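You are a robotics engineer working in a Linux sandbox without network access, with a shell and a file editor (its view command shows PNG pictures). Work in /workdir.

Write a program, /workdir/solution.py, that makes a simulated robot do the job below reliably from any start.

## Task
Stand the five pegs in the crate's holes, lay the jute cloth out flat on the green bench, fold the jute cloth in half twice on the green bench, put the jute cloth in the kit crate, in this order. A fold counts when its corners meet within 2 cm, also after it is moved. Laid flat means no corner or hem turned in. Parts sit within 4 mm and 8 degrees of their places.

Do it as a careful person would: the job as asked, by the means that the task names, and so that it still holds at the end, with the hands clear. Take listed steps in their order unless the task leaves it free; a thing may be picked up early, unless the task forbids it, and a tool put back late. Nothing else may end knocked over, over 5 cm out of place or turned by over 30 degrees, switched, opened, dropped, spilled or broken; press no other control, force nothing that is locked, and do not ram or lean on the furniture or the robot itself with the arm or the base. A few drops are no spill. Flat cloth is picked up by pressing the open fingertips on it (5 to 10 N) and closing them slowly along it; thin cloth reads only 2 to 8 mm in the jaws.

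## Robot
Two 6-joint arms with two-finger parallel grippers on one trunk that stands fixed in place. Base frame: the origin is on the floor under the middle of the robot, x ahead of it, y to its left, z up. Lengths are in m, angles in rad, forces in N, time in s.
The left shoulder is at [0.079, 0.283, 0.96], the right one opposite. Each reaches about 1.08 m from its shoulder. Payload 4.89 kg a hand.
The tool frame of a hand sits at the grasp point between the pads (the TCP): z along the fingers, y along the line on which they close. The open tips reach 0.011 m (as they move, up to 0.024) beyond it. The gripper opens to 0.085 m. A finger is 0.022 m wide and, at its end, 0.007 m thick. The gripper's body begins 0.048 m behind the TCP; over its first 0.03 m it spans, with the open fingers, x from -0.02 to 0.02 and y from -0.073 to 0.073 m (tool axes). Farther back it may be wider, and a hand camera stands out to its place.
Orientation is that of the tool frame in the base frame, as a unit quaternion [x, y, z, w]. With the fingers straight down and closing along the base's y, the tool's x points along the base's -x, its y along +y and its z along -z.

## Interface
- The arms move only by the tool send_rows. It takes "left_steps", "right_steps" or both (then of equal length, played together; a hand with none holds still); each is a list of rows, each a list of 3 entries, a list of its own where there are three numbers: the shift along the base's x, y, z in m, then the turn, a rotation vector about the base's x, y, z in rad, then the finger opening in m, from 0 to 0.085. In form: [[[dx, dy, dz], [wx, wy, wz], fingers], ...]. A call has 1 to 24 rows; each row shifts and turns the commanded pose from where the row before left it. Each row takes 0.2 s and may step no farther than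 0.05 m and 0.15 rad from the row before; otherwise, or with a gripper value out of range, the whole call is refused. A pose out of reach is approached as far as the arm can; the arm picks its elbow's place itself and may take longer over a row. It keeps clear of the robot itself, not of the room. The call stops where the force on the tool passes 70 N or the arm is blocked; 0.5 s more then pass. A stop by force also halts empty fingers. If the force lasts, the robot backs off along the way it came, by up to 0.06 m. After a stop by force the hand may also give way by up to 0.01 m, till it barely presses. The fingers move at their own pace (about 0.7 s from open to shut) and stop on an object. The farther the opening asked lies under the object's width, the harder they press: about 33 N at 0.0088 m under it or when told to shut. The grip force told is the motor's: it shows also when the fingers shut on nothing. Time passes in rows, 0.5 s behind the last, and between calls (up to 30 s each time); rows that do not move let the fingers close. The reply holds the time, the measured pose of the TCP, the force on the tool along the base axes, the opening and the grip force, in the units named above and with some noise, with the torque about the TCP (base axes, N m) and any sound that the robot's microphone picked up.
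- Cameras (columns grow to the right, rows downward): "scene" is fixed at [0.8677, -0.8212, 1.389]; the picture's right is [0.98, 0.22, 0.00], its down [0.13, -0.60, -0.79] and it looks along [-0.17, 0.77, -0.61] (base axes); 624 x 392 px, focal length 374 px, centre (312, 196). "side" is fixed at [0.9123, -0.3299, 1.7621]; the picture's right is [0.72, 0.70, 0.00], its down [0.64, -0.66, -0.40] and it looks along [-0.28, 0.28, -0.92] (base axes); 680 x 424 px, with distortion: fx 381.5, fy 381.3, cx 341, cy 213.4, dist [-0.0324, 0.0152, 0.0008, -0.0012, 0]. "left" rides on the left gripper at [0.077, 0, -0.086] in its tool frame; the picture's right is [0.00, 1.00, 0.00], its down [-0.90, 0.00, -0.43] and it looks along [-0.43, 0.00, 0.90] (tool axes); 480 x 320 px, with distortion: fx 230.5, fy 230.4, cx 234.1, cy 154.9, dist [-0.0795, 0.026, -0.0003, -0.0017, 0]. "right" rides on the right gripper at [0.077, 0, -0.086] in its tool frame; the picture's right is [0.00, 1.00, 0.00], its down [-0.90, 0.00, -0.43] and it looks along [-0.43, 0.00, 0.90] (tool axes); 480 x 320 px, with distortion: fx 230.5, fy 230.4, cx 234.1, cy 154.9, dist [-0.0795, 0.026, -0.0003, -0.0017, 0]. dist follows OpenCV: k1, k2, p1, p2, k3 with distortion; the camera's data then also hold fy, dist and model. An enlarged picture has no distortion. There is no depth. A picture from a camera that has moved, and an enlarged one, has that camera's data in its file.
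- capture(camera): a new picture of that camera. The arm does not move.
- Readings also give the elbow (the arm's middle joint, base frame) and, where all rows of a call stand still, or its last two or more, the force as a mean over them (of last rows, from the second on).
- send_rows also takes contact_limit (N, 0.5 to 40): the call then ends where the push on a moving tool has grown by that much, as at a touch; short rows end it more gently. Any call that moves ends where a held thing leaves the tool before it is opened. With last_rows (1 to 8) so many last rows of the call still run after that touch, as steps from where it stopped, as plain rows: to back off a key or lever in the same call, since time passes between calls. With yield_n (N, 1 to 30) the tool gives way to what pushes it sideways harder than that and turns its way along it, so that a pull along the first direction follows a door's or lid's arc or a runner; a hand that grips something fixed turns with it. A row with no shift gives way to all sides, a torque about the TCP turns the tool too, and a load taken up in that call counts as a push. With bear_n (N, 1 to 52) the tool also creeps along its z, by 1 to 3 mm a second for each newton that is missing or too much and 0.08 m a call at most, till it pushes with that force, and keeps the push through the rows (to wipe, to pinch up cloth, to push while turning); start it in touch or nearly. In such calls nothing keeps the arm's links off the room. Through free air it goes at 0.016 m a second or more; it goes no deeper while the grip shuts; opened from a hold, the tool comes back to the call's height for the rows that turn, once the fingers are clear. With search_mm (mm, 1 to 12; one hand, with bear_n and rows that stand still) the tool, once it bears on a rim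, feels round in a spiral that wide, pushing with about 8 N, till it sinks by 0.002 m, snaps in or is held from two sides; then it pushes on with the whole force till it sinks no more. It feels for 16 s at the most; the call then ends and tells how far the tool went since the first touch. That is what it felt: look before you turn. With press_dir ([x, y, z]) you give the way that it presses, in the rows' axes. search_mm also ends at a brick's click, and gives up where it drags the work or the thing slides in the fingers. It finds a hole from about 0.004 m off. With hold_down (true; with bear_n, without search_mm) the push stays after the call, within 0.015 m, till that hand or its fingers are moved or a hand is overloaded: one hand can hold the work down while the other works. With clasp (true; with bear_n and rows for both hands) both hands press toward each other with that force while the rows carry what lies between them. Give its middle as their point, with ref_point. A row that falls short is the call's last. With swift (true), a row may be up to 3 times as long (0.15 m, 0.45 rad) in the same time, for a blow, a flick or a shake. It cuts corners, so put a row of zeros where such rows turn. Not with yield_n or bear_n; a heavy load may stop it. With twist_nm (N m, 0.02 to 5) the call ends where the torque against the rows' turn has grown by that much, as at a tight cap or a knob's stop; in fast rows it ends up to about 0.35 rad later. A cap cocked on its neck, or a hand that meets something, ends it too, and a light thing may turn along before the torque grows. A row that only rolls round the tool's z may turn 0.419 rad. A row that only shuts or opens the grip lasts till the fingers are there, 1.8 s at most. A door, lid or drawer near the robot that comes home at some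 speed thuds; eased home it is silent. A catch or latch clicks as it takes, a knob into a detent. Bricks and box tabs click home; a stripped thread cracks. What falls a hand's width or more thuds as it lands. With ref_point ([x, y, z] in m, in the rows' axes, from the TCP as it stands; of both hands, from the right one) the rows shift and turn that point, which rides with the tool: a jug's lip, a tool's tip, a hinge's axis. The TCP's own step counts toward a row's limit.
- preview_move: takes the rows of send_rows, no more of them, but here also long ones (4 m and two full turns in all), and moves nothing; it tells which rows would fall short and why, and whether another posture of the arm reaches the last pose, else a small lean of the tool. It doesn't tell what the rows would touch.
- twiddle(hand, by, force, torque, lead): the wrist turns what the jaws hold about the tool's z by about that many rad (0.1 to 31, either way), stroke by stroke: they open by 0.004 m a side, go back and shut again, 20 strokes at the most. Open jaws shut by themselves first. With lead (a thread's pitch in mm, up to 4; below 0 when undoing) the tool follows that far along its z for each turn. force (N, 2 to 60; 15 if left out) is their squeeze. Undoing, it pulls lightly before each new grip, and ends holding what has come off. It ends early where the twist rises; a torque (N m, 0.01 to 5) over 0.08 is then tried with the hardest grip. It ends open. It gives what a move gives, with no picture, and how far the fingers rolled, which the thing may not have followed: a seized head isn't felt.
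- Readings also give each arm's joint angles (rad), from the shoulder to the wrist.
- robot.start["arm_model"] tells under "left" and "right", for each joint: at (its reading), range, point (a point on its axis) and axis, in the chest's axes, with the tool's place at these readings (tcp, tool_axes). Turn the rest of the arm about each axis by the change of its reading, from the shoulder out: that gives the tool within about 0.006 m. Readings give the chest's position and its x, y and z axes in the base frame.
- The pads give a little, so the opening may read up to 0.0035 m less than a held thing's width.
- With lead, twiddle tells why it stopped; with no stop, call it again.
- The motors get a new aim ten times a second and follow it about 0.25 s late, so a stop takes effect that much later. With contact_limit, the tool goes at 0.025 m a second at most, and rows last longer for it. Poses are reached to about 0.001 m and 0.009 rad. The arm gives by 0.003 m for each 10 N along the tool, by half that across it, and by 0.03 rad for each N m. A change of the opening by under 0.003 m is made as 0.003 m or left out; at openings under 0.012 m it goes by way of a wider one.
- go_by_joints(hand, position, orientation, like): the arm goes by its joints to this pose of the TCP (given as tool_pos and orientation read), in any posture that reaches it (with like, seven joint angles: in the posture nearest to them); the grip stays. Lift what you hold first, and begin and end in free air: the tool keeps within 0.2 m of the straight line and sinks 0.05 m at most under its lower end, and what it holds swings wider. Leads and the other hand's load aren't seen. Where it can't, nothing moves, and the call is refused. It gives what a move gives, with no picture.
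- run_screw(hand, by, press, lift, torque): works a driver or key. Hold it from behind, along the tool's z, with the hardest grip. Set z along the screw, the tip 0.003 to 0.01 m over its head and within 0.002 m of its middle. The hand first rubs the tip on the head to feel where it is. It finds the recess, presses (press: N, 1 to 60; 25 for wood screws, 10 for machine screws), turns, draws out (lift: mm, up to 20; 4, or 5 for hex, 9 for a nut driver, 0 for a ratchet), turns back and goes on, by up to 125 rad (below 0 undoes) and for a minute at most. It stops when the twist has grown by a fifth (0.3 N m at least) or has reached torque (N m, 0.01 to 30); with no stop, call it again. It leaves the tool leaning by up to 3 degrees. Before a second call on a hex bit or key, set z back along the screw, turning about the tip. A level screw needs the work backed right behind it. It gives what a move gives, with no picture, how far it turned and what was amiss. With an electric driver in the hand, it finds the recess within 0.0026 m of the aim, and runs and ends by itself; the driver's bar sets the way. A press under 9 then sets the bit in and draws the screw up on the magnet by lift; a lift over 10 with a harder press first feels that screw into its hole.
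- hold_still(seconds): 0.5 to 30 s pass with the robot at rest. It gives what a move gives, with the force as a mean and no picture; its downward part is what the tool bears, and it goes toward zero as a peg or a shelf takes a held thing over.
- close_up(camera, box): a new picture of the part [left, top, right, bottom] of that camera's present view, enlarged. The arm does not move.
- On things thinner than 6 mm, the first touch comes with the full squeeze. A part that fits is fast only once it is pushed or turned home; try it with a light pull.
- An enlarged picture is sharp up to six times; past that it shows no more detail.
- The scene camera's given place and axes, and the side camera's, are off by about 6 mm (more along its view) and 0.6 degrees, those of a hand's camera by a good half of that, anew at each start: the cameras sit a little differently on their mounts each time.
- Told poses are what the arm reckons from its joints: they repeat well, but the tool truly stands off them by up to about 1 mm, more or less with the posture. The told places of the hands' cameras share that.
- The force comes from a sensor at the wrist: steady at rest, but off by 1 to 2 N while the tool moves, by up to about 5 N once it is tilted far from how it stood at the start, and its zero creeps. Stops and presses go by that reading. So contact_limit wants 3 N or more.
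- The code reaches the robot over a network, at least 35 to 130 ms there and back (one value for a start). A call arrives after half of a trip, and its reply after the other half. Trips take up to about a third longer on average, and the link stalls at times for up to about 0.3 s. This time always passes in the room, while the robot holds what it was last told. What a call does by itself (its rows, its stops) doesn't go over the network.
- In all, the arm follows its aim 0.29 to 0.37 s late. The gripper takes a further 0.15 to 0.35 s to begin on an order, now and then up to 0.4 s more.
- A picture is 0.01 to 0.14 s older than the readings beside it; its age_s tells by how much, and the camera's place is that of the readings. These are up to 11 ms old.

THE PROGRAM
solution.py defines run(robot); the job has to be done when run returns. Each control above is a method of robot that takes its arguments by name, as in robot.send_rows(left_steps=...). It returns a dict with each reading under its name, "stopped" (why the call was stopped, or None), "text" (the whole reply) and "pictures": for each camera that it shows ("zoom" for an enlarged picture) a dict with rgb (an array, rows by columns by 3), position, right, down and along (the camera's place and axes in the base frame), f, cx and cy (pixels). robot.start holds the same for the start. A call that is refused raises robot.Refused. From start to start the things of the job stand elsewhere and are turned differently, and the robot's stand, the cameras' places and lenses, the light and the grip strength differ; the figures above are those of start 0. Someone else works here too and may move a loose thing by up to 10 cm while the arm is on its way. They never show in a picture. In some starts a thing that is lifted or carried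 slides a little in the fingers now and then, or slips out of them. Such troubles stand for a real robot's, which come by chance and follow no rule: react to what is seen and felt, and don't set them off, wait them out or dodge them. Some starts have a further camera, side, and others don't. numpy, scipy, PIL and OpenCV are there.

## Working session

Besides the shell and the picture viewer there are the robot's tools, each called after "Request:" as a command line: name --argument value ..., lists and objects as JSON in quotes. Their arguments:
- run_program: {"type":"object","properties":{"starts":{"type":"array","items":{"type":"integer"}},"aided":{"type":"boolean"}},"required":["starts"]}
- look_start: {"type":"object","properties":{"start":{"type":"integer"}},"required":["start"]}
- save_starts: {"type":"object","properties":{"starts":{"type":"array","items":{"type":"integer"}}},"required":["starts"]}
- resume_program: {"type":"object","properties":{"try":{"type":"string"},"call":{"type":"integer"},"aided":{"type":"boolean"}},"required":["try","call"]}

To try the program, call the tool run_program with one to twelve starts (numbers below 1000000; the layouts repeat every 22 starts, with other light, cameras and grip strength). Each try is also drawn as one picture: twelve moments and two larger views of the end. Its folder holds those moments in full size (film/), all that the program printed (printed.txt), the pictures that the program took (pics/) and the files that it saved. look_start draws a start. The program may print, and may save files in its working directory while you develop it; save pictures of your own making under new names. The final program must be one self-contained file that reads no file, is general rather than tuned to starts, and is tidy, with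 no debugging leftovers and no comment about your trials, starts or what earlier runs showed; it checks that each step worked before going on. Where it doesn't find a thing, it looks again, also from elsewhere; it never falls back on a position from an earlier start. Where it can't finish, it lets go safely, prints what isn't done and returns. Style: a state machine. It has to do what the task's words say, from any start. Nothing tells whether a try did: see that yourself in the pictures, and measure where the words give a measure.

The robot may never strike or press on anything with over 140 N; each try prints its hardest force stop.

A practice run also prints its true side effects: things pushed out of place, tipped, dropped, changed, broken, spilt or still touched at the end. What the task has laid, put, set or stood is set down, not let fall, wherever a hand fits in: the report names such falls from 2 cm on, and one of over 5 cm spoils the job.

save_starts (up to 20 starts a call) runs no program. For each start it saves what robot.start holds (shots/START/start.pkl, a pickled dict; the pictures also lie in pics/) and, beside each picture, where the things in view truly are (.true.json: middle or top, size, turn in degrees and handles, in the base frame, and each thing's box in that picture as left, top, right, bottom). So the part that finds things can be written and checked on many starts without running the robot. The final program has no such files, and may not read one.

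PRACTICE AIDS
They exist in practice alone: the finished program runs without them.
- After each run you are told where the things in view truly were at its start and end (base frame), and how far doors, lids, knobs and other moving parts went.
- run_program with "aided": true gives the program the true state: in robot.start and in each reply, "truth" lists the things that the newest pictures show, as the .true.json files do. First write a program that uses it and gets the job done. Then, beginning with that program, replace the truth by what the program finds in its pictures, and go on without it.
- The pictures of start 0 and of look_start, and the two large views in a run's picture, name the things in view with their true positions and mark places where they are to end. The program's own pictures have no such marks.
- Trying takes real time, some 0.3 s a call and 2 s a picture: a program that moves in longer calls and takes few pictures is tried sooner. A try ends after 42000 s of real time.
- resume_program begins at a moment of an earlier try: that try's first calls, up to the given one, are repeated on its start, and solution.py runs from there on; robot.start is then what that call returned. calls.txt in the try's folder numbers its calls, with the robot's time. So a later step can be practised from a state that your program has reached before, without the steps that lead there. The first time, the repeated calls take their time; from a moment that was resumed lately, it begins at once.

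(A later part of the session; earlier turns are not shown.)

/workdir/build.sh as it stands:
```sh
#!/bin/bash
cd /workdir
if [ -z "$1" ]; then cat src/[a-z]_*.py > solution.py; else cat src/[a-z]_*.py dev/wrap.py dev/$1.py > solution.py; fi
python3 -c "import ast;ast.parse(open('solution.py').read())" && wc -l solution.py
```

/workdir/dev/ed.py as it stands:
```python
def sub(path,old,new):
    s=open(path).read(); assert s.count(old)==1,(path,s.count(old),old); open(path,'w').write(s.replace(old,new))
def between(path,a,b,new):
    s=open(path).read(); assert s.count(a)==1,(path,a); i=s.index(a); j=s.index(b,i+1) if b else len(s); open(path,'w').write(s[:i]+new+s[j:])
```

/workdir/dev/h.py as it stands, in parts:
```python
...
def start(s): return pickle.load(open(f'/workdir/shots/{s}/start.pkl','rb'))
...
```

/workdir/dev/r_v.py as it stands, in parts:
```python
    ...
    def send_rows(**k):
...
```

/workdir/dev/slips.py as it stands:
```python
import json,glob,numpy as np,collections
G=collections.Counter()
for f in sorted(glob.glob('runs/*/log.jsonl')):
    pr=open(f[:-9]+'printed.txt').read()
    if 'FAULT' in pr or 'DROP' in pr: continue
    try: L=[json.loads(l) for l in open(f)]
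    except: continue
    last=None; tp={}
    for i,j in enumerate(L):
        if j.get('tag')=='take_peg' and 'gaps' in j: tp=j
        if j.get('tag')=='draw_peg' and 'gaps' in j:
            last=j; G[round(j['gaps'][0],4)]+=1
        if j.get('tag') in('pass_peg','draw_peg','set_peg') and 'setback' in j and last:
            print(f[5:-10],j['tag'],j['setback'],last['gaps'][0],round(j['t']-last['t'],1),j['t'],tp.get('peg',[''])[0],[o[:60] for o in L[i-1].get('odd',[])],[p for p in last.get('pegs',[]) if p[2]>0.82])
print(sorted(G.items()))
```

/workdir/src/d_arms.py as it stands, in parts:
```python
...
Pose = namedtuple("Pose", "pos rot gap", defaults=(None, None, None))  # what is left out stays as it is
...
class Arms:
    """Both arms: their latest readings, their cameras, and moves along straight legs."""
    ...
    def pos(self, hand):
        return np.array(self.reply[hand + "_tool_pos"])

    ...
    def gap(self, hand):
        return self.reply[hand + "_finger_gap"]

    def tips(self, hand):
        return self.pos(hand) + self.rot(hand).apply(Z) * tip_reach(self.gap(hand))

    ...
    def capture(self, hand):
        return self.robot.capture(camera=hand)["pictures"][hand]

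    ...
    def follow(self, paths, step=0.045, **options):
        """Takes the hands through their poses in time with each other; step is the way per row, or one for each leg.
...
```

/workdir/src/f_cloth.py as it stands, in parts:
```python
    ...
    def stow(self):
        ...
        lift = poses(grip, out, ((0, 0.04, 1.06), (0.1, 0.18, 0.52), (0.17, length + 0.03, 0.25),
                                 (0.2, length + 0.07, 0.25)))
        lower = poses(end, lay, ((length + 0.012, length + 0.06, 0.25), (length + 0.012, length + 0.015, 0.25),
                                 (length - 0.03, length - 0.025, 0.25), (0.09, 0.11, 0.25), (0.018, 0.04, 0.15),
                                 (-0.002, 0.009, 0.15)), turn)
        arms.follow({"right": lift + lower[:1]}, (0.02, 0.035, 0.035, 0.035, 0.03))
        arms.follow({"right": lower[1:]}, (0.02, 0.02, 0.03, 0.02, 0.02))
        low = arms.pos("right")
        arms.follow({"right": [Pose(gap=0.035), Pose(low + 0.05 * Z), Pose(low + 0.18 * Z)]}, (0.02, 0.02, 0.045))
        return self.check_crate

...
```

```bash
cd /workdir && sed -n 74,96p runs/083_start255/calls.txt | tr '\n' ';'; echo; sed -n 128,146p runs/083_start254/calls.txt | tr '\n' ';'; echo; python3 dev/slips.py | cut -c1-330 | tail -14; python3 - <<'E'
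from PIL import Image
fs=['255/pics/096_left','255/pics/098_left','255/pics/116_left','254/pics/164_left','254/pics/167_left','254/pics/183_left']
W=Image.new('RGB',(1440,640))
for k,f in enumerate(fs): W.paste(Image.open(f'runs/083_start{f}.png').convert('RGB'),(480*(k%3),320*(k//3)))
W.save('pics/s255.png')
E
```

```text
74 96.0 s send_rows;75 99.1 s send_rows;76 99.1 s capture;77 102.5 s send_rows;78 102.5 s capture;79 103.8 s send_rows;80 103.9 s capture;81 105.6 s send_rows;82 105.7 s capture;83 109.0 s send_rows;84 111.0 s send_rows;85 112.3 s send_rows;86 114.6 s send_rows;87 116.1 s send_rows;88 117.3 s send_rows;89 118.8 s send_rows;90 120.0 s send_rows;91 120.1 s capture;92 121.4 s send_rows;93 121.5 s capture;94 122.9 s send_rows;95 123.0 s capture;96 124.7 s send_rows;
128 174.1 s capture;129 175.6 s send_rows;130 178.7 s send_rows;131 179.9 s send_rows;132 181.8 s send_rows;133 184.0 s send_rows;134 184.0 s capture;135 187.4 s send_rows;136 187.4 s capture;137 188.7 s send_rows;138 188.7 s capture;139 190.4 s send_rows;140 190.4 s capture;141 193.8 s send_rows;142 195.2 s send_rows;143 196.4 s send_rows;144 197.9 s send_rows;145 199.3 s send_rows;146 200.5 s send_rows;
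032_start68 draw_peg the peg is no longer there 0.0452 0.0 101.6 [0.7182, 0.2815, 0.8446] [] []
032_start68 draw_peg the peg is no longer there 0.0452 0.0 113.8 [0.7182, 0.2815, 0.8446] [] []
032_start68 draw_peg the peg is no longer there 0.0452 0.0 126.2 [0.7182, 0.2815, 0.8446] [] []
064_start72 pass_peg the left hand lost its hold 0.0235 2.4 72.0 [0.7965, 0.2576, 0.8451] ['heard: thud', 'stopped in row 9 (left hand): the held thing left the tool; '] [[0.798, 0.26, 0.853, 3]]
078_start233 pass_peg the left hand lost its hold 0.0235 1.9 119.9 [0.6755, 0.284, 0.8452] ['heard: thud', 'stopped in row 7 (left hand): the held thing left the tool; '] []
079_start108 pass_peg the left hand lost its hold 0.0232 2.3 116.8 [0.6477, 0.2891, 0.8445] ['heard: thud', 'stopped in row 8 (left hand): the held thing left the tool; '] [[0.648, 0.292, 0.853, 3]]
079_start108 pass_peg the left hand lost its hold 0.0236 2.3 140.3 [0.7529, 0.342, 0.8445] ['stopped in row 9 (left hand): the held thing left the tool; '] [[0.753, 0.345, 0.852, 3]]
079_start61 pass_peg the left hand lost its hold 0.0234 2.4 117.6 [0.8454, 0.3327, 0.8453] ['heard: thud', 'stopped in row 9 (left hand): the held thing left the tool; '] [[0.846, 0.335, 0.853, 3]]
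080_start1 pass_peg a place is out of reach 0.023 12.7 39.3 [0.7285, 0.1286, 0.8451] ['left hand out of reach, approached as far as the arm can: ro'] [[0.729, 0.131, 0.853, 3]]
080_start1 pass_peg a place is out of reach 0.0237 13.6 93.6 [0.7952, 0.1555, 0.8451] ['left hand out of reach, approached as far as the arm can: ro'] [[0.796, 0.157, 0.853, 4]]
080_start1 pass_peg a place is out of reach 0.0237 12.6 148.2 [0.862, 0.1824, 0.8451] ['left hand out of reach, approached as far as the arm can: ro'] [[0.862, 0.184, 0.853, 3]]
080_start1 pass_peg a place is out of reach 0.0237 12.8 202.2 [0.744, 0.1865, 0.8451] ['left hand out of reach, approached as far as the arm can: ro'] [[0.744, 0.188, 0.853, 3]]
080_start1 pass_peg a place is out of reach 0.024 12.6 255.4 [0.8101, 0.2134, 0.8451] [] [[0.811, 0.215, 0.853, 4]]
[(0.0, 1), (0.0229, 1), (0.023, 7), (0.0231, 23), (0.0232, 52), (0.0234, 48), (0.0235, 48), (0.0236, 84), (0.0237, 57), (0.0238, 21), (0.0239, 90), (0.024, 123), (0.0241, 153), (0.0242, 10), (0.0244, 1), (0.0245, 7), (0.0452, 8)]
```

View /workdir/pics/s255.png

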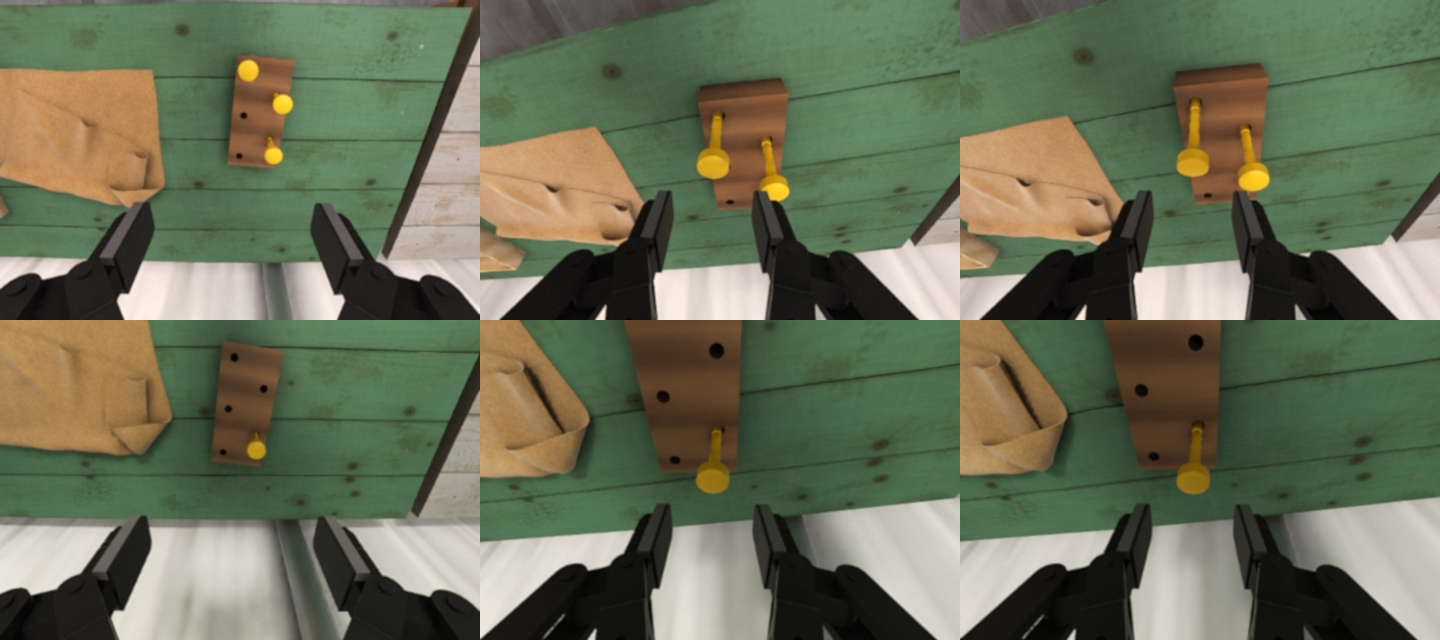

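```bash
cd /workdir && cat > solution.py <<'E'
import numpy as np
def show(tag,r):
    print(tag,r['clock'],r['left_tool_pos'],r['left_finger_gap'],r['left_gripper_force'],r['left_ft_force'],r['stopped'],[l for l in r['text'].split('\n') if 'heard' in l],[(t['centre'],t['tilt']) for t in r.get('truth',[]) if t['name']=='ground peg' and t['centre'][1]>0])
def run(robot):
    show('start',robot.start)
    z=[0,0,0]
    show('close',robot.send_rows(left_steps=[[z,z,0]]))
    show('lift',robot.send_rows(left_steps=[[[0,0,0.055/3],z,0]]*3+[[z,z,0]]))
    show('pic',robot.capture(camera='left'))
E
```

```text
(no output)
```

Request:
resume_program --try "083_start255" --call 83 --aided true

```text
start 255: the program crashed; ended at 112 s after 3 calls; force stops 0; side effects: none; picture: runs/084_start255/film.png
truly, at the start (base frame, m): ground peg middle [0.676, 0.286, 0.798], turned -95.0 degrees; ground peg middle [0.717, 0.33, 0.798], turned -95.0 degrees; ground peg middle [0.748, 0.279, 0.798], turned -95.0 degrees; ground peg middle [0.788, 0.324, 0.798], turned -95.0 degrees; ground peg middle [0.82, 0.273, 0.798], turned -95.0 degrees; jute cloth middle [0.822, -0.031, 0.743], its own corners [[0.682, 0.133, 0.741], [0.675, -0.211, 0.742], [0.708, -0.111, 0.742], [0.823, 0.039, 0.743]], 55% lying open; green bench top [0.86, -0.01, 0.74], turned -90.0 degrees; kit crate top [0.839, -0.37, 0.745], turned -90.0 degrees; peg block middle [0.752, 0.306, 0.757], turned -95.0 degrees; kit crate middle [0.82, -0.37, 0.76], turned -90.0 degrees
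truly, at the end (base frame, m): ground peg middle [0.683, 0.286, 0.798], turned -80.0 degrees; ground peg middle [0.717, 0.33, 0.798], turned -95.0 degrees; ground peg middle [0.675, -0.418, 0.798], turned 105.0 degrees; ground peg middle [0.788, 0.324, 0.798], turned -95.0 degrees; ground peg middle [0.677, -0.466, 0.798], turned 99.0 degrees; jute cloth middle [0.822, -0.031, 0.743], its own corners [[0.682, 0.133, 0.741], [0.675, -0.211, 0.742], [0.708, -0.111, 0.742], [0.823, 0.039, 0.743]], 55% lying open; green bench top [0.86, -0.01, 0.74], turned -90.0 degrees; kit crate top [0.839, -0.37, 0.745], turned -90.0 degrees; peg block middle [0.752, 0.306, 0.757], turned -95.0 degrees; kit crate middle [0.82, -0.37, 0.76], turned -90.0 degrees
start 109.0 [0.6745, 0.2841, 0.8499] 0.0452 0.0 [1.0, 0.2, 0.1] None [] [([0.676, 0.286, 0.798], 3), ([0.717, 0.33, 0.798], 3), ([0.788, 0.324, 0.798], 3)]
close 111.0 [0.6746, 0.2842, 0.8497] 0.0236 32.8 [0.4, 0.5, 0.1] None [] [([0.676, 0.286, 0.798], 3), ([0.717, 0.33, 0.798], 3), ([0.788, 0.324, 0.798], 3)]
lift 112.3 [0.6738, 0.2841, 0.9045] 0.0 26.7 [0.3, 0.3, -0.9] stopped in row 4 (left hand): the held thing left the tool; the commanded pose is now the measured one [] [([0.683, 0.286, 0.798], 10), ([0.717, 0.33, 0.798], 3), ([0.788, 0.324, 0.798], 3)]
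Traceback (most recent call last):
  File "solution.py", line 9, in run
    show('pic',robot.capture(camera='left'))
    ~~~~^^^^^^^^^^^^^^^^^^^^^^^^^^^^^^^^^^^^
  File "solution.py", line 3, in show
    print(tag,r['clock'],r['left_tool_pos'],r['left_finger_gap'],r['left_gripper_force'],r['left_ft_force'],r['stopped'],[l for l in r['text'].split('\n') if 'heard' in l],[(t['centre'],t['tilt']) for t in r.get('truth',[]) if t['name']=='ground peg' and t['centre'][1]>0])
              ~^^^^^^^^^
KeyError: 'clock'
```

Request:
resume_program --try "083_start254" --call 141 --aided true

```text
start 254: the program crashed; ended at 197 s after 3 calls; force stops 0; side effects: none; picture: runs/085_start254/film.png
truly, at the start (base frame, m): ground peg middle [0.817, 0.242, 0.798], turned -97.0 degrees; ground peg middle [0.859, 0.285, 0.798], turned -97.0 degrees; ground peg middle [0.889, 0.233, 0.798], turned -97.0 degrees; ground peg middle [0.931, 0.276, 0.798], turned -97.0 degrees; ground peg middle [0.96, 0.224, 0.798], turned -97.0 degrees; jute cloth middle [0.861, -0.03, 0.743], its own corners [[0.694, 0.107, 0.741], [0.747, -0.233, 0.742], [0.763, -0.129, 0.742], [0.847, 0.04, 0.743]], 55% lying open; green bench top [0.86, -0.01, 0.74], turned -90.0 degrees; kit crate top [0.839, -0.37, 0.745], turned -90.0 degrees; peg block middle [0.894, 0.259, 0.757], turned -97.0 degrees; kit crate middle [0.82, -0.37, 0.76], turned -90.0 degrees
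truly, at the end (base frame, m): ground peg middle [0.676, -0.466, 0.798], turned 98.0 degrees; ground peg middle [0.676, -0.322, 0.798], turned 93.0 degrees; ground peg middle [0.678, -0.417, 0.798], turned 98.0 degrees; ground peg middle [0.938, 0.277, 0.798], turned -83.0 degrees; ground peg middle [0.678, -0.37, 0.798], turned 96.0 degrees; jute cloth middle [0.861, -0.03, 0.743], its own corners [[0.694, 0.107, 0.741], [0.747, -0.233, 0.742], [0.763, -0.129, 0.742], [0.847, 0.04, 0.743]], 55% lying open; green bench top [0.86, -0.01, 0.74], turned -90.0 degrees; kit crate top [0.839, -0.37, 0.745], turned -90.0 degrees; peg block middle [0.894, 0.259, 0.757], turned -97.0 degrees; kit crate middle [0.819, -0.37, 0.76], turned -90.0 degrees
start 193.8 [0.9274, 0.2736, 0.85] 0.0448 0.1 [1.7, -0.4, 0.3] None [] [([0.931, 0.276, 0.798], 3)]
close 195.2 [0.9274, 0.2736, 0.85] 0.024 39.5 [1.8, -0.6, 0.2] None [] [([0.931, 0.276, 0.798], 3)]
lift 196.4 [0.9267, 0.2737, 0.9042] 0.0 32.3 [1.9, -0.8, 0.6] stopped in row 4 (left hand): the held thing left the tool; the commanded pose is now the measured one [] [([0.938, 0.277, 0.798], 10)]
Traceback (most recent call last):
  File "solution.py", line 9, in run
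    show('pic',robot.capture(camera='left'))
    ~~~~^^^^^^^^^^^^^^^^^^^^^^^^^^^^^^^^^^^^
  File "solution.py", line 3, in show
    print(tag,r['clock'],r['left_tool_pos'],r['left_finger_gap'],r['left_gripper_force'],r['left_ft_force'],r['stopped'],[l for l in r['text'].split('\n') if 'heard' in l],[(t['centre'],t['tilt']) for t in r.get('truth',[]) if t['name']=='ground peg' and t['centre'][1]>0])
              ~^^^^^^^^^
KeyError: 'clock'
```

```bash
cd /workdir && cat > solution.py <<'E'
import numpy as np
from scipy.spatial.transform import Rotation
def show(tag,r):
    print(tag,r['clock'],r['left_tool_pos'],r['left_finger_gap'],r['left_gripper_force'],r['stopped'],[(t['centre'],t['tilt']) for t in r.get('truth',[]) if t['name']=='ground peg' and t['centre'][1]>0])
def run(robot):
    z=[0,0,0]
    back=(-0.005*Rotation.from_quat(robot.start['left_orientation']).apply([0,0,1])).tolist()
    show('back',robot.send_rows(left_steps=[[back,z,0.045],[z,z,0.045]]))
    show('close',robot.send_rows(left_steps=[[z,z,0]]))
    show('lift',robot.send_rows(left_steps=[[[0,0,0.055/3],z,0]]*3+[[z,z,0]]))
E
```

```text
(no output)
```

Request:
resume_program --try "083_start255" --call 83 --aided true

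```text
start 255: the program ran to its end; ended at 113 s after 3 calls; force stops 0; side effects: ground peg0 is still touched; picture: runs/086_start255/film.png
truly, at the start (base frame, m): ground peg middle [0.676, 0.286, 0.798], turned -95.0 degrees; ground peg middle [0.717, 0.33, 0.798], turned -95.0 degrees; ground peg middle [0.748, 0.279, 0.798], turned -95.0 degrees; ground peg middle [0.788, 0.324, 0.798], turned -95.0 degrees; ground peg middle [0.82, 0.273, 0.798], turned -95.0 degrees; jute cloth middle [0.822, -0.031, 0.743], its own corners [[0.682, 0.133, 0.741], [0.675, -0.211, 0.742], [0.708, -0.111, 0.742], [0.823, 0.039, 0.743]], 55% lying open; green bench top [0.86, -0.01, 0.74], turned -90.0 degrees; kit crate top [0.839, -0.37, 0.745], turned -90.0 degrees; peg block middle [0.752, 0.306, 0.757], turned -95.0 degrees; kit crate middle [0.82, -0.37, 0.76], turned -90.0 degrees
truly, at the end (base frame, m): ground peg middle [0.676, 0.286, 0.853], turned -95.0 degrees; ground peg middle [0.717, 0.33, 0.798], turned -95.0 degrees; ground peg middle [0.675, -0.418, 0.798], turned 105.0 degrees; ground peg middle [0.788, 0.324, 0.798], turned -95.0 degrees; ground peg middle [0.677, -0.466, 0.798], turned 99.0 degrees; jute cloth middle [0.822, -0.031, 0.743], its own corners [[0.682, 0.133, 0.741], [0.675, -0.211, 0.742], [0.708, -0.111, 0.742], [0.823, 0.039, 0.743]], 55% lying open; green bench top [0.86, -0.01, 0.74], turned -90.0 degrees; kit crate top [0.839, -0.37, 0.745], turned -90.0 degrees; peg block middle [0.752, 0.306, 0.757], turned -95.0 degrees; kit crate middle [0.82, -0.37, 0.76], turned -90.0 degrees
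back 110.0 [0.673, 0.2843, 0.8544] 0.0452 0.1 None [([0.676, 0.286, 0.798], 3), ([0.717, 0.33, 0.798], 3), ([0.788, 0.324, 0.798], 3)]
close 111.8 [0.6731, 0.2844, 0.8544] 0.0239 32.7 None [([0.676, 0.286, 0.798], 3), ([0.717, 0.33, 0.798], 3), ([0.788, 0.324, 0.798], 3)]
lift 113.3 [0.6727, 0.2844, 0.9096] 0.0239 31.9 None [([0.676, 0.286, 0.853], 3), ([0.717, 0.33, 0.798], 3), ([0.788, 0.324, 0.798], 3)]
```

```bash
cd /workdir && sed -i 's/-0.005\*Rotation/-0.0*Rotation/' solution.py && cat >> solution.py <<'E'
    show('later',robot.send_rows(left_steps=[[z,z,0]]*2))
E
```

```text
(no output)
```

Request:
resume_program --try "083_start255" --call 83 --aided true

```text
start 255: the program ran to its end; ended at 114 s after 4 calls; force stops 0; side effects: ground peg0 is still touched; picture: runs/087_start255/film.png
truly, at the start (base frame, m): ground peg middle [0.676, 0.286, 0.798], turned -95.0 degrees; ground peg middle [0.717, 0.33, 0.798], turned -95.0 degrees; ground peg middle [0.748, 0.279, 0.798], turned -95.0 degrees; ground peg middle [0.788, 0.324, 0.798], turned -95.0 degrees; ground peg middle [0.82, 0.273, 0.798], turned -95.0 degrees; jute cloth middle [0.822, -0.031, 0.743], its own corners [[0.682, 0.133, 0.741], [0.675, -0.211, 0.742], [0.708, -0.111, 0.742], [0.823, 0.039, 0.743]], 55% lying open; green bench top [0.86, -0.01, 0.74], turned -90.0 degrees; kit crate top [0.839, -0.37, 0.745], turned -90.0 degrees; peg block middle [0.752, 0.306, 0.757], turned -95.0 degrees; kit crate middle [0.82, -0.37, 0.76], turned -90.0 degrees
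truly, at the end (base frame, m): ground peg middle [0.676, 0.286, 0.853], turned -95.0 degrees; ground peg middle [0.717, 0.33, 0.798], turned -95.0 degrees; ground peg middle [0.675, -0.418, 0.798], turned 105.0 degrees; ground peg middle [0.788, 0.324, 0.798], turned -95.0 degrees; ground peg middle [0.677, -0.466, 0.798], turned 99.0 degrees; jute cloth middle [0.822, -0.031, 0.743], its own corners [[0.682, 0.133, 0.741], [0.675, -0.211, 0.742], [0.708, -0.111, 0.742], [0.823, 0.039, 0.743]], 55% lying open; green bench top [0.86, -0.01, 0.74], turned -90.0 degrees; kit crate top [0.839, -0.37, 0.745], turned -90.0 degrees; peg block middle [0.752, 0.306, 0.757], turned -95.0 degrees; kit crate middle [0.82, -0.37, 0.76], turned -90.0 degrees
back 110.0 [0.6745, 0.2842, 0.8498] 0.0452 0.1 None [([0.676, 0.286, 0.798], 3), ([0.717, 0.33, 0.798], 3), ([0.788, 0.324, 0.798], 3)]
close 111.5 [0.6745, 0.2843, 0.8498] 0.0236 32.7 None [([0.676, 0.286, 0.798], 3), ([0.717, 0.33, 0.798], 3), ([0.788, 0.324, 0.798], 3)]
lift 112.9 [0.6741, 0.2841, 0.9045] 0.0236 31.9 None [([0.676, 0.286, 0.853], 3), ([0.717, 0.33, 0.798], 3), ([0.788, 0.324, 0.798], 3)]
later 113.9 [0.674, 0.2841, 0.9044] 0.0236 32.3 None [([0.676, 0.286, 0.853], 3), ([0.717, 0.33, 0.798], 3), ([0.788, 0.324, 0.798], 3)]
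```

```bash
cd /workdir && sed -n 188,241p runs/083_start259/calls.txt | sed 's/ s send_rows//;s/ s capture/c/' | tr '\n' ';'; cat > solution.py <<'E'
def run(robot):
    pass
E
```

```text
188 293.1c;189 298.8;190 300.7;191 302.0;192 306.5;193 310.6;194 310.7c;195 310.7c;196 312.7;197 315.0;198 318.5;199 318.5c;200 318.6c;201 322.4;202 326.4;203 327.7;204 331.0;205 331.0c;206 331.1c;207 332.7;208 338.2;209 340.1;210 342.4;211 345.0;212 346.7;213 348.6;214 353.7;215 355.2;216 356.7;217 359.8;218 362.1;219 366.1;220 366.1c;221 368.6;222 372.5;223 373.8;224 375.9;225 375.9c;226 378.3;227 382.2;228 383.6;229 385.3;230 385.3c;231 387.5;232 387.6c;233 390.9;234 394.4;235 396.4;236 401.9;237 402.8;238 407.1;239 409.8;240 413.1;241 413.2c;
```

Request:
resume_program --try "083_start259" --call 206 --aided true

```text
start 259: the program ran to its end; ended at 331 s after 0 calls; force stops 0; side effects: none; picture: runs/088_start259/film.png
truly, at the start (base frame, m): ground peg middle [0.707, 0.3, 0.798], turned -76.0 degrees; ground peg middle [0.73, 0.355, 0.798], turned -76.0 degrees; ground peg middle [0.776, 0.317, 0.798], turned -76.0 degrees; ground peg middle [0.8, 0.373, 0.798], turned -76.0 degrees; ground peg middle [0.846, 0.335, 0.798], turned -76.0 degrees; jute cloth middle [0.798, 0.032, 0.743], its own corners [[0.654, 0.192, 0.741], [0.655, -0.152, 0.742], [0.686, -0.051, 0.742], [0.797, 0.102, 0.743]], 55% lying open; green bench top [0.86, 0.04, 0.74], turned -90.0 degrees; kit crate top [0.839, -0.32, 0.745], turned -90.0 degrees; kit crate middle [0.82, -0.32, 0.76], turned -90.0 degrees; peg block middle [0.771, 0.344, 0.757], turned -76.0 degrees
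truly, at the end (base frame, m): ground peg middle [0.674, -0.416, 0.798], turned 114.0 degrees; ground peg middle [0.676, -0.272, 0.798], turned 109.0 degrees; ground peg middle [0.676, -0.368, 0.798], turned 111.0 degrees; ground peg middle [0.673, -0.224, 0.798], turned 108.0 degrees; ground peg middle [0.673, -0.32, 0.798], turned 110.0 degrees; jute cloth middle [0.671, 0.026, 0.742], its own corners [[0.568, 0.206, 0.732], [0.566, -0.149, 0.732], [0.564, -0.146, 0.736], [0.569, 0.205, 0.741]], 50% lying open; green bench top [0.86, 0.04, 0.74], turned -90.0 degrees; kit crate top [0.837, -0.32, 0.745], turned -90.0 degrees; peg block middle [0.771, 0.344, 0.757], turned -76.0 degrees; kit crate middle [0.817, -0.32, 0.76], turned -90.0 degrees
```

Request:
resume_program --try "083_start259" --call 220 --aided true

```text
start 259: the program ran to its end; ended at 366 s after 0 calls; force stops 0; side effects: none; picture: runs/089_start259/film.png
truly, at the start (base frame, m): ground peg middle [0.707, 0.3, 0.798], turned -76.0 degrees; ground peg middle [0.73, 0.355, 0.798], turned -76.0 degrees; ground peg middle [0.776, 0.317, 0.798], turned -76.0 degrees; ground peg middle [0.8, 0.373, 0.798], turned -76.0 degrees; ground peg middle [0.846, 0.335, 0.798], turned -76.0 degrees; jute cloth middle [0.798, 0.032, 0.743], its own corners [[0.654, 0.192, 0.741], [0.655, -0.152, 0.742], [0.686, -0.051, 0.742], [0.797, 0.102, 0.743]], 55% lying open; green bench top [0.86, 0.04, 0.74], turned -90.0 degrees; kit crate top [0.839, -0.32, 0.745], turned -90.0 degrees; kit crate middle [0.82, -0.32, 0.76], turned -90.0 degrees; peg block middle [0.771, 0.344, 0.757], turned -76.0 degrees
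truly, at the end (base frame, m): ground peg middle [0.674, -0.416, 0.798], turned 114.0 degrees; ground peg middle [0.676, -0.272, 0.798], turned 109.0 degrees; ground peg middle [0.676, -0.368, 0.798], turned 111.0 degrees; ground peg middle [0.673, -0.224, 0.798], turned 108.0 degrees; ground peg middle [0.673, -0.32, 0.798], turned 110.0 degrees; jute cloth middle [0.667, -0.07, 0.745], its own corners [[0.558, -0.146, 0.739], [0.564, -0.149, 0.73], [0.562, -0.147, 0.732], [0.564, -0.142, 0.736]], 26% lying open; green bench top [0.86, 0.04, 0.74], turned -90.0 degrees; kit crate top [0.837, -0.32, 0.745], turned -90.0 degrees; peg block middle [0.771, 0.344, 0.757], turned -76.0 degrees; kit crate middle [0.817, -0.32, 0.76], turned -90.0 degrees
```

Request:
resume_program --try "083_start259" --call 230 --aided true

```text
start 259: the program ran to its end; ended at 385 s after 0 calls; force stops 0; side effects: none; picture: runs/090_start259/film.png
truly, at the start (base frame, m): ground peg middle [0.707, 0.3, 0.798], turned -76.0 degrees; ground peg middle [0.73, 0.355, 0.798], turned -76.0 degrees; ground peg middle [0.776, 0.317, 0.798], turned -76.0 degrees; ground peg middle [0.8, 0.373, 0.798], turned -76.0 degrees; ground peg middle [0.846, 0.335, 0.798], turned -76.0 degrees; jute cloth middle [0.798, 0.032, 0.743], its own corners [[0.654, 0.192, 0.741], [0.655, -0.152, 0.742], [0.686, -0.051, 0.742], [0.797, 0.102, 0.743]], 55% lying open; green bench top [0.86, 0.04, 0.74], turned -90.0 degrees; kit crate top [0.839, -0.32, 0.745], turned -90.0 degrees; kit crate middle [0.82, -0.32, 0.76], turned -90.0 degrees; peg block middle [0.771, 0.344, 0.757], turned -76.0 degrees
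truly, at the end (base frame, m): ground peg middle [0.674, -0.416, 0.798], turned 114.0 degrees; ground peg middle [0.676, -0.272, 0.798], turned 109.0 degrees; ground peg middle [0.676, -0.368, 0.798], turned 111.0 degrees; ground peg middle [0.673, -0.224, 0.798], turned 108.0 degrees; ground peg middle [0.673, -0.32, 0.798], turned 110.0 degrees; jute cloth middle [0.671, -0.071, 0.745], its own corners [[0.561, -0.146, 0.744], [0.566, -0.15, 0.734], [0.564, -0.148, 0.737], [0.566, -0.143, 0.74]], 26% lying open; green bench top [0.86, 0.04, 0.74], turned -90.0 degrees; kit crate top [0.837, -0.32, 0.745], turned -90.0 degrees; peg block middle [0.771, 0.344, 0.757], turned -76.0 degrees; kit crate middle [0.817, -0.32, 0.76], turned -90.0 degrees
```

Request:
resume_program --try "083_start259" --call 238 --aided true

```text
start 259: the program ran to its end; ended at 407 s after 0 calls; force stops 0; side effects: jute cover is still touched; picture: runs/091_start259/film.png
truly, at the start (base frame, m): ground peg middle [0.707, 0.3, 0.798], turned -76.0 degrees; ground peg middle [0.73, 0.355, 0.798], turned -76.0 degrees; ground peg middle [0.776, 0.317, 0.798], turned -76.0 degrees; ground peg middle [0.8, 0.373, 0.798], turned -76.0 degrees; ground peg middle [0.846, 0.335, 0.798], turned -76.0 degrees; jute cloth middle [0.798, 0.032, 0.743], its own corners [[0.654, 0.192, 0.741], [0.655, -0.152, 0.742], [0.686, -0.051, 0.742], [0.797, 0.102, 0.743]], 55% lying open; green bench top [0.86, 0.04, 0.74], turned -90.0 degrees; kit crate top [0.839, -0.32, 0.745], turned -90.0 degrees; kit crate middle [0.82, -0.32, 0.76], turned -90.0 degrees; peg block middle [0.771, 0.344, 0.757], turned -76.0 degrees
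truly, at the end (base frame, m): ground peg middle [0.674, -0.416, 0.798], turned 114.0 degrees; ground peg middle [0.676, -0.272, 0.798], turned 109.0 degrees; ground peg middle [0.676, -0.368, 0.798], turned 111.0 degrees; ground peg middle [0.674, -0.224, 0.798], turned 108.0 degrees; ground peg middle [0.673, -0.32, 0.798], turned 110.0 degrees; jute cloth middle [0.828, -0.316, 0.751], its own corners [[0.762, -0.407, 0.78], [0.759, -0.409, 0.776], [0.76, -0.407, 0.777], [0.761, -0.404, 0.776]], 24% lying open; green bench top [0.86, 0.04, 0.74], turned -90.0 degrees; kit crate top [0.837, -0.32, 0.745], turned -90.0 degrees; kit crate middle [0.817, -0.32, 0.76], turned -90.0 degrees; peg block middle [0.771, 0.344, 0.757], turned -76.0 degrees
```

```bash
cd /workdir && cat > dev/r_rel.py <<'E'
GAP,UP=0.02,0.0
def run(robot):
    arms=Arms(robot); arms.asked['right']=0
    low = arms.pos("right")
    print('tips',np.round(arms.tips('right'),4),arms.gap('right'),arms.reply['right_ft_force'])
    arms.follow({"right": [Pose(low+UP*Z,gap=GAP), Pose(low + 0.05 * Z), Pose(low + 0.18 * Z)]}, (0.02, 0.02, 0.045))
    robot.hold_still(seconds=2)
E
./build.sh r_rel
```

```text
1284 solution.py
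```

Request:
resume_program --try "083_start259" --call 238 --aided true

```text
start 259: the program ran to its end; ended at 412 s after 2 calls; force stops 0; side effects: none; picture: runs/092_start259/film.png
truly, at the start (base frame, m): ground peg middle [0.707, 0.3, 0.798], turned -76.0 degrees; ground peg middle [0.73, 0.355, 0.798], turned -76.0 degrees; ground peg middle [0.776, 0.317, 0.798], turned -76.0 degrees; ground peg middle [0.8, 0.373, 0.798], turned -76.0 degrees; ground peg middle [0.846, 0.335, 0.798], turned -76.0 degrees; jute cloth middle [0.798, 0.032, 0.743], its own corners [[0.654, 0.192, 0.741], [0.655, -0.152, 0.742], [0.686, -0.051, 0.742], [0.797, 0.102, 0.743]], 55% lying open; green bench top [0.86, 0.04, 0.74], turned -90.0 degrees; kit crate top [0.839, -0.32, 0.745], turned -90.0 degrees; kit crate middle [0.82, -0.32, 0.76], turned -90.0 degrees; peg block middle [0.771, 0.344, 0.757], turned -76.0 degrees
truly, at the end (base frame, m): ground peg middle [0.674, -0.416, 0.798], turned 114.0 degrees; ground peg middle [0.676, -0.272, 0.798], turned 109.0 degrees; ground peg middle [0.676, -0.368, 0.798], turned 111.0 degrees; ground peg middle [0.674, -0.224, 0.798], turned 108.0 degrees; ground peg middle [0.673, -0.32, 0.798], turned 110.0 degrees; jute cloth middle [0.826, -0.316, 0.75], its own corners [[0.737, -0.413, 0.752], [0.734, -0.415, 0.746], [0.736, -0.413, 0.748], [0.736, -0.41, 0.749]], 26% lying open; green bench top [0.86, 0.04, 0.74], turned -90.0 degrees; kit crate top [0.837, -0.32, 0.745], turned -90.0 degrees; kit crate middle [0.817, -0.32, 0.76], turned -90.0 degrees; peg block middle [0.771, 0.344, 0.757], turned -76.0 degrees
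tips [ 0.7641 -0.3911  0.7549] 0.0044 [0.8, 0.6, 2.1]
```

Request:
resume_program --try "083_start263" --call 238 --aided true

```text
start 263: the program ran to its end; ended at 410 s after 2 calls; force stops 0; side effects: none; picture: runs/093_start263/film.png
truly, at the start (base frame, m): ground peg middle [0.624, 0.374, 0.798], turned -95.0 degrees; ground peg middle [0.663, 0.419, 0.798], turned -95.0 degrees; ground peg middle [0.695, 0.368, 0.798], turned -95.0 degrees; ground peg middle [0.735, 0.413, 0.798], turned -95.0 degrees; ground peg middle [0.767, 0.362, 0.798], turned -95.0 degrees; jute cloth middle [0.831, 0.135, 0.744], its own corners [[0.669, 0.278, 0.741], [0.71, -0.063, 0.742], [0.73, 0.039, 0.742], [0.821, 0.203, 0.743]], 55% lying open; green bench top [0.86, 0.09, 0.74], turned -90.0 degrees; kit crate top [0.839, -0.27, 0.745], turned -90.0 degrees; peg block middle [0.699, 0.395, 0.757], turned -95.0 degrees; kit crate middle [0.82, -0.27, 0.76], turned -90.0 degrees
truly, at the end (base frame, m): ground peg middle [0.677, -0.221, 0.798], turned 90.0 degrees; ground peg middle [0.676, -0.173, 0.798], turned 85.0 degrees; ground peg middle [0.674, -0.319, 0.798], turned 90.0 degrees; ground peg middle [0.675, -0.271, 0.798], turned 85.0 degrees; ground peg middle [0.675, -0.365, 0.798], turned 91.0 degrees; jute cloth middle [0.833, -0.268, 0.75], its own corners [[0.742, -0.363, 0.753], [0.732, -0.361, 0.746], [0.735, -0.36, 0.748], [0.741, -0.353, 0.749]], 26% lying open; green bench top [0.86, 0.09, 0.74], turned -90.0 degrees; kit crate top [0.838, -0.27, 0.745], turned -90.0 degrees; kit crate middle [0.818, -0.27, 0.76], turned -90.0 degrees; peg block middle [0.699, 0.395, 0.757], turned -95.0 degrees
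tips [ 0.7658 -0.3428  0.7555] 0.0052 [-0.3, 1.8, 6.7]
```

Request:
resume_program --try "083_start254" --call 254 --aided true

```text
start 254: the program ran to its end; ended at 419 s after 2 calls; force stops 0; side effects: none; picture: runs/094_start254/film.png
truly, at the start (base frame, m): ground peg middle [0.817, 0.242, 0.798], turned -97.0 degrees; ground peg middle [0.859, 0.285, 0.798], turned -97.0 degrees; ground peg middle [0.889, 0.233, 0.798], turned -97.0 degrees; ground peg middle [0.931, 0.276, 0.798], turned -97.0 degrees; ground peg middle [0.96, 0.224, 0.798], turned -97.0 degrees; jute cloth middle [0.861, -0.03, 0.743], its own corners [[0.694, 0.107, 0.741], [0.747, -0.233, 0.742], [0.763, -0.129, 0.742], [0.847, 0.04, 0.743]], 55% lying open; green bench top [0.86, -0.01, 0.74], turned -90.0 degrees; kit crate top [0.839, -0.37, 0.745], turned -90.0 degrees; peg block middle [0.894, 0.259, 0.757], turned -97.0 degrees; kit crate middle [0.82, -0.37, 0.76], turned -90.0 degrees
truly, at the end (base frame, m): ground peg middle [0.676, -0.465, 0.798], turned 98.0 degrees; ground peg middle [0.675, -0.322, 0.798], turned 93.0 degrees; ground peg middle [0.677, -0.417, 0.798], turned 98.0 degrees; ground peg middle [0.675, -0.273, 0.798], turned 106.0 degrees; ground peg middle [0.677, -0.37, 0.798], turned 96.0 degrees; jute cloth middle [0.828, -0.365, 0.75], its own corners [[0.738, -0.463, 0.752], [0.73, -0.456, 0.746], [0.73, -0.453, 0.748], [0.733, -0.455, 0.752]], 26% lying open; green bench top [0.86, -0.01, 0.74], turned -90.0 degrees; kit crate top [0.838, -0.369, 0.745], turned -90.0 degrees; kit crate middle [0.819, -0.369, 0.76], turned -90.0 degrees; peg block middle [0.894, 0.259, 0.757], turned -97.0 degrees
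tips [ 0.768  -0.4415  0.7591] 0.0044 [-0.3, -0.5, 8.9]
```

```bash
cd /workdir && python3 - <<'E'
import sys; sys.path.insert(0,'dev')
from ed import *
sub('src/f_cloth.py','[Pose(gap=0.035), Pose(low + 0.05 * Z)','[Pose(gap=0.02), Pose(low + 0.05 * Z)')
E
./build.sh && awk 'length>120' solution.py; cp -r src src_bak_095; md5sum solution.py; python3 - <<'E'
import ast,re,collections
s=open('/workdir/solution.py').read(); t=ast.parse(s)
names=[n.name for n in ast.walk(t) if isinstance(n,(ast.FunctionDef,ast.ClassDef))]+[x.id for n in t.body if isinstance(n,ast.Assign) for tt in n.targets for x in ast.walk(tt) if isinstance(x,ast.Name)]+[a.asname or a.name for n in t.body if isinstance(n,(ast.Import,ast.ImportFrom)) for a in n.names]
print('unused:',[n for n in names if len(re.findall(r'\b'+n+r'\b',s))<2])
print(re.findall(r'open\(|truth|pickle|json',s))
E
```

```text
1226 solution.py
e9670612c1dafc3ef3e0500e5fc7480d  solution.py
unused: []
[]
```

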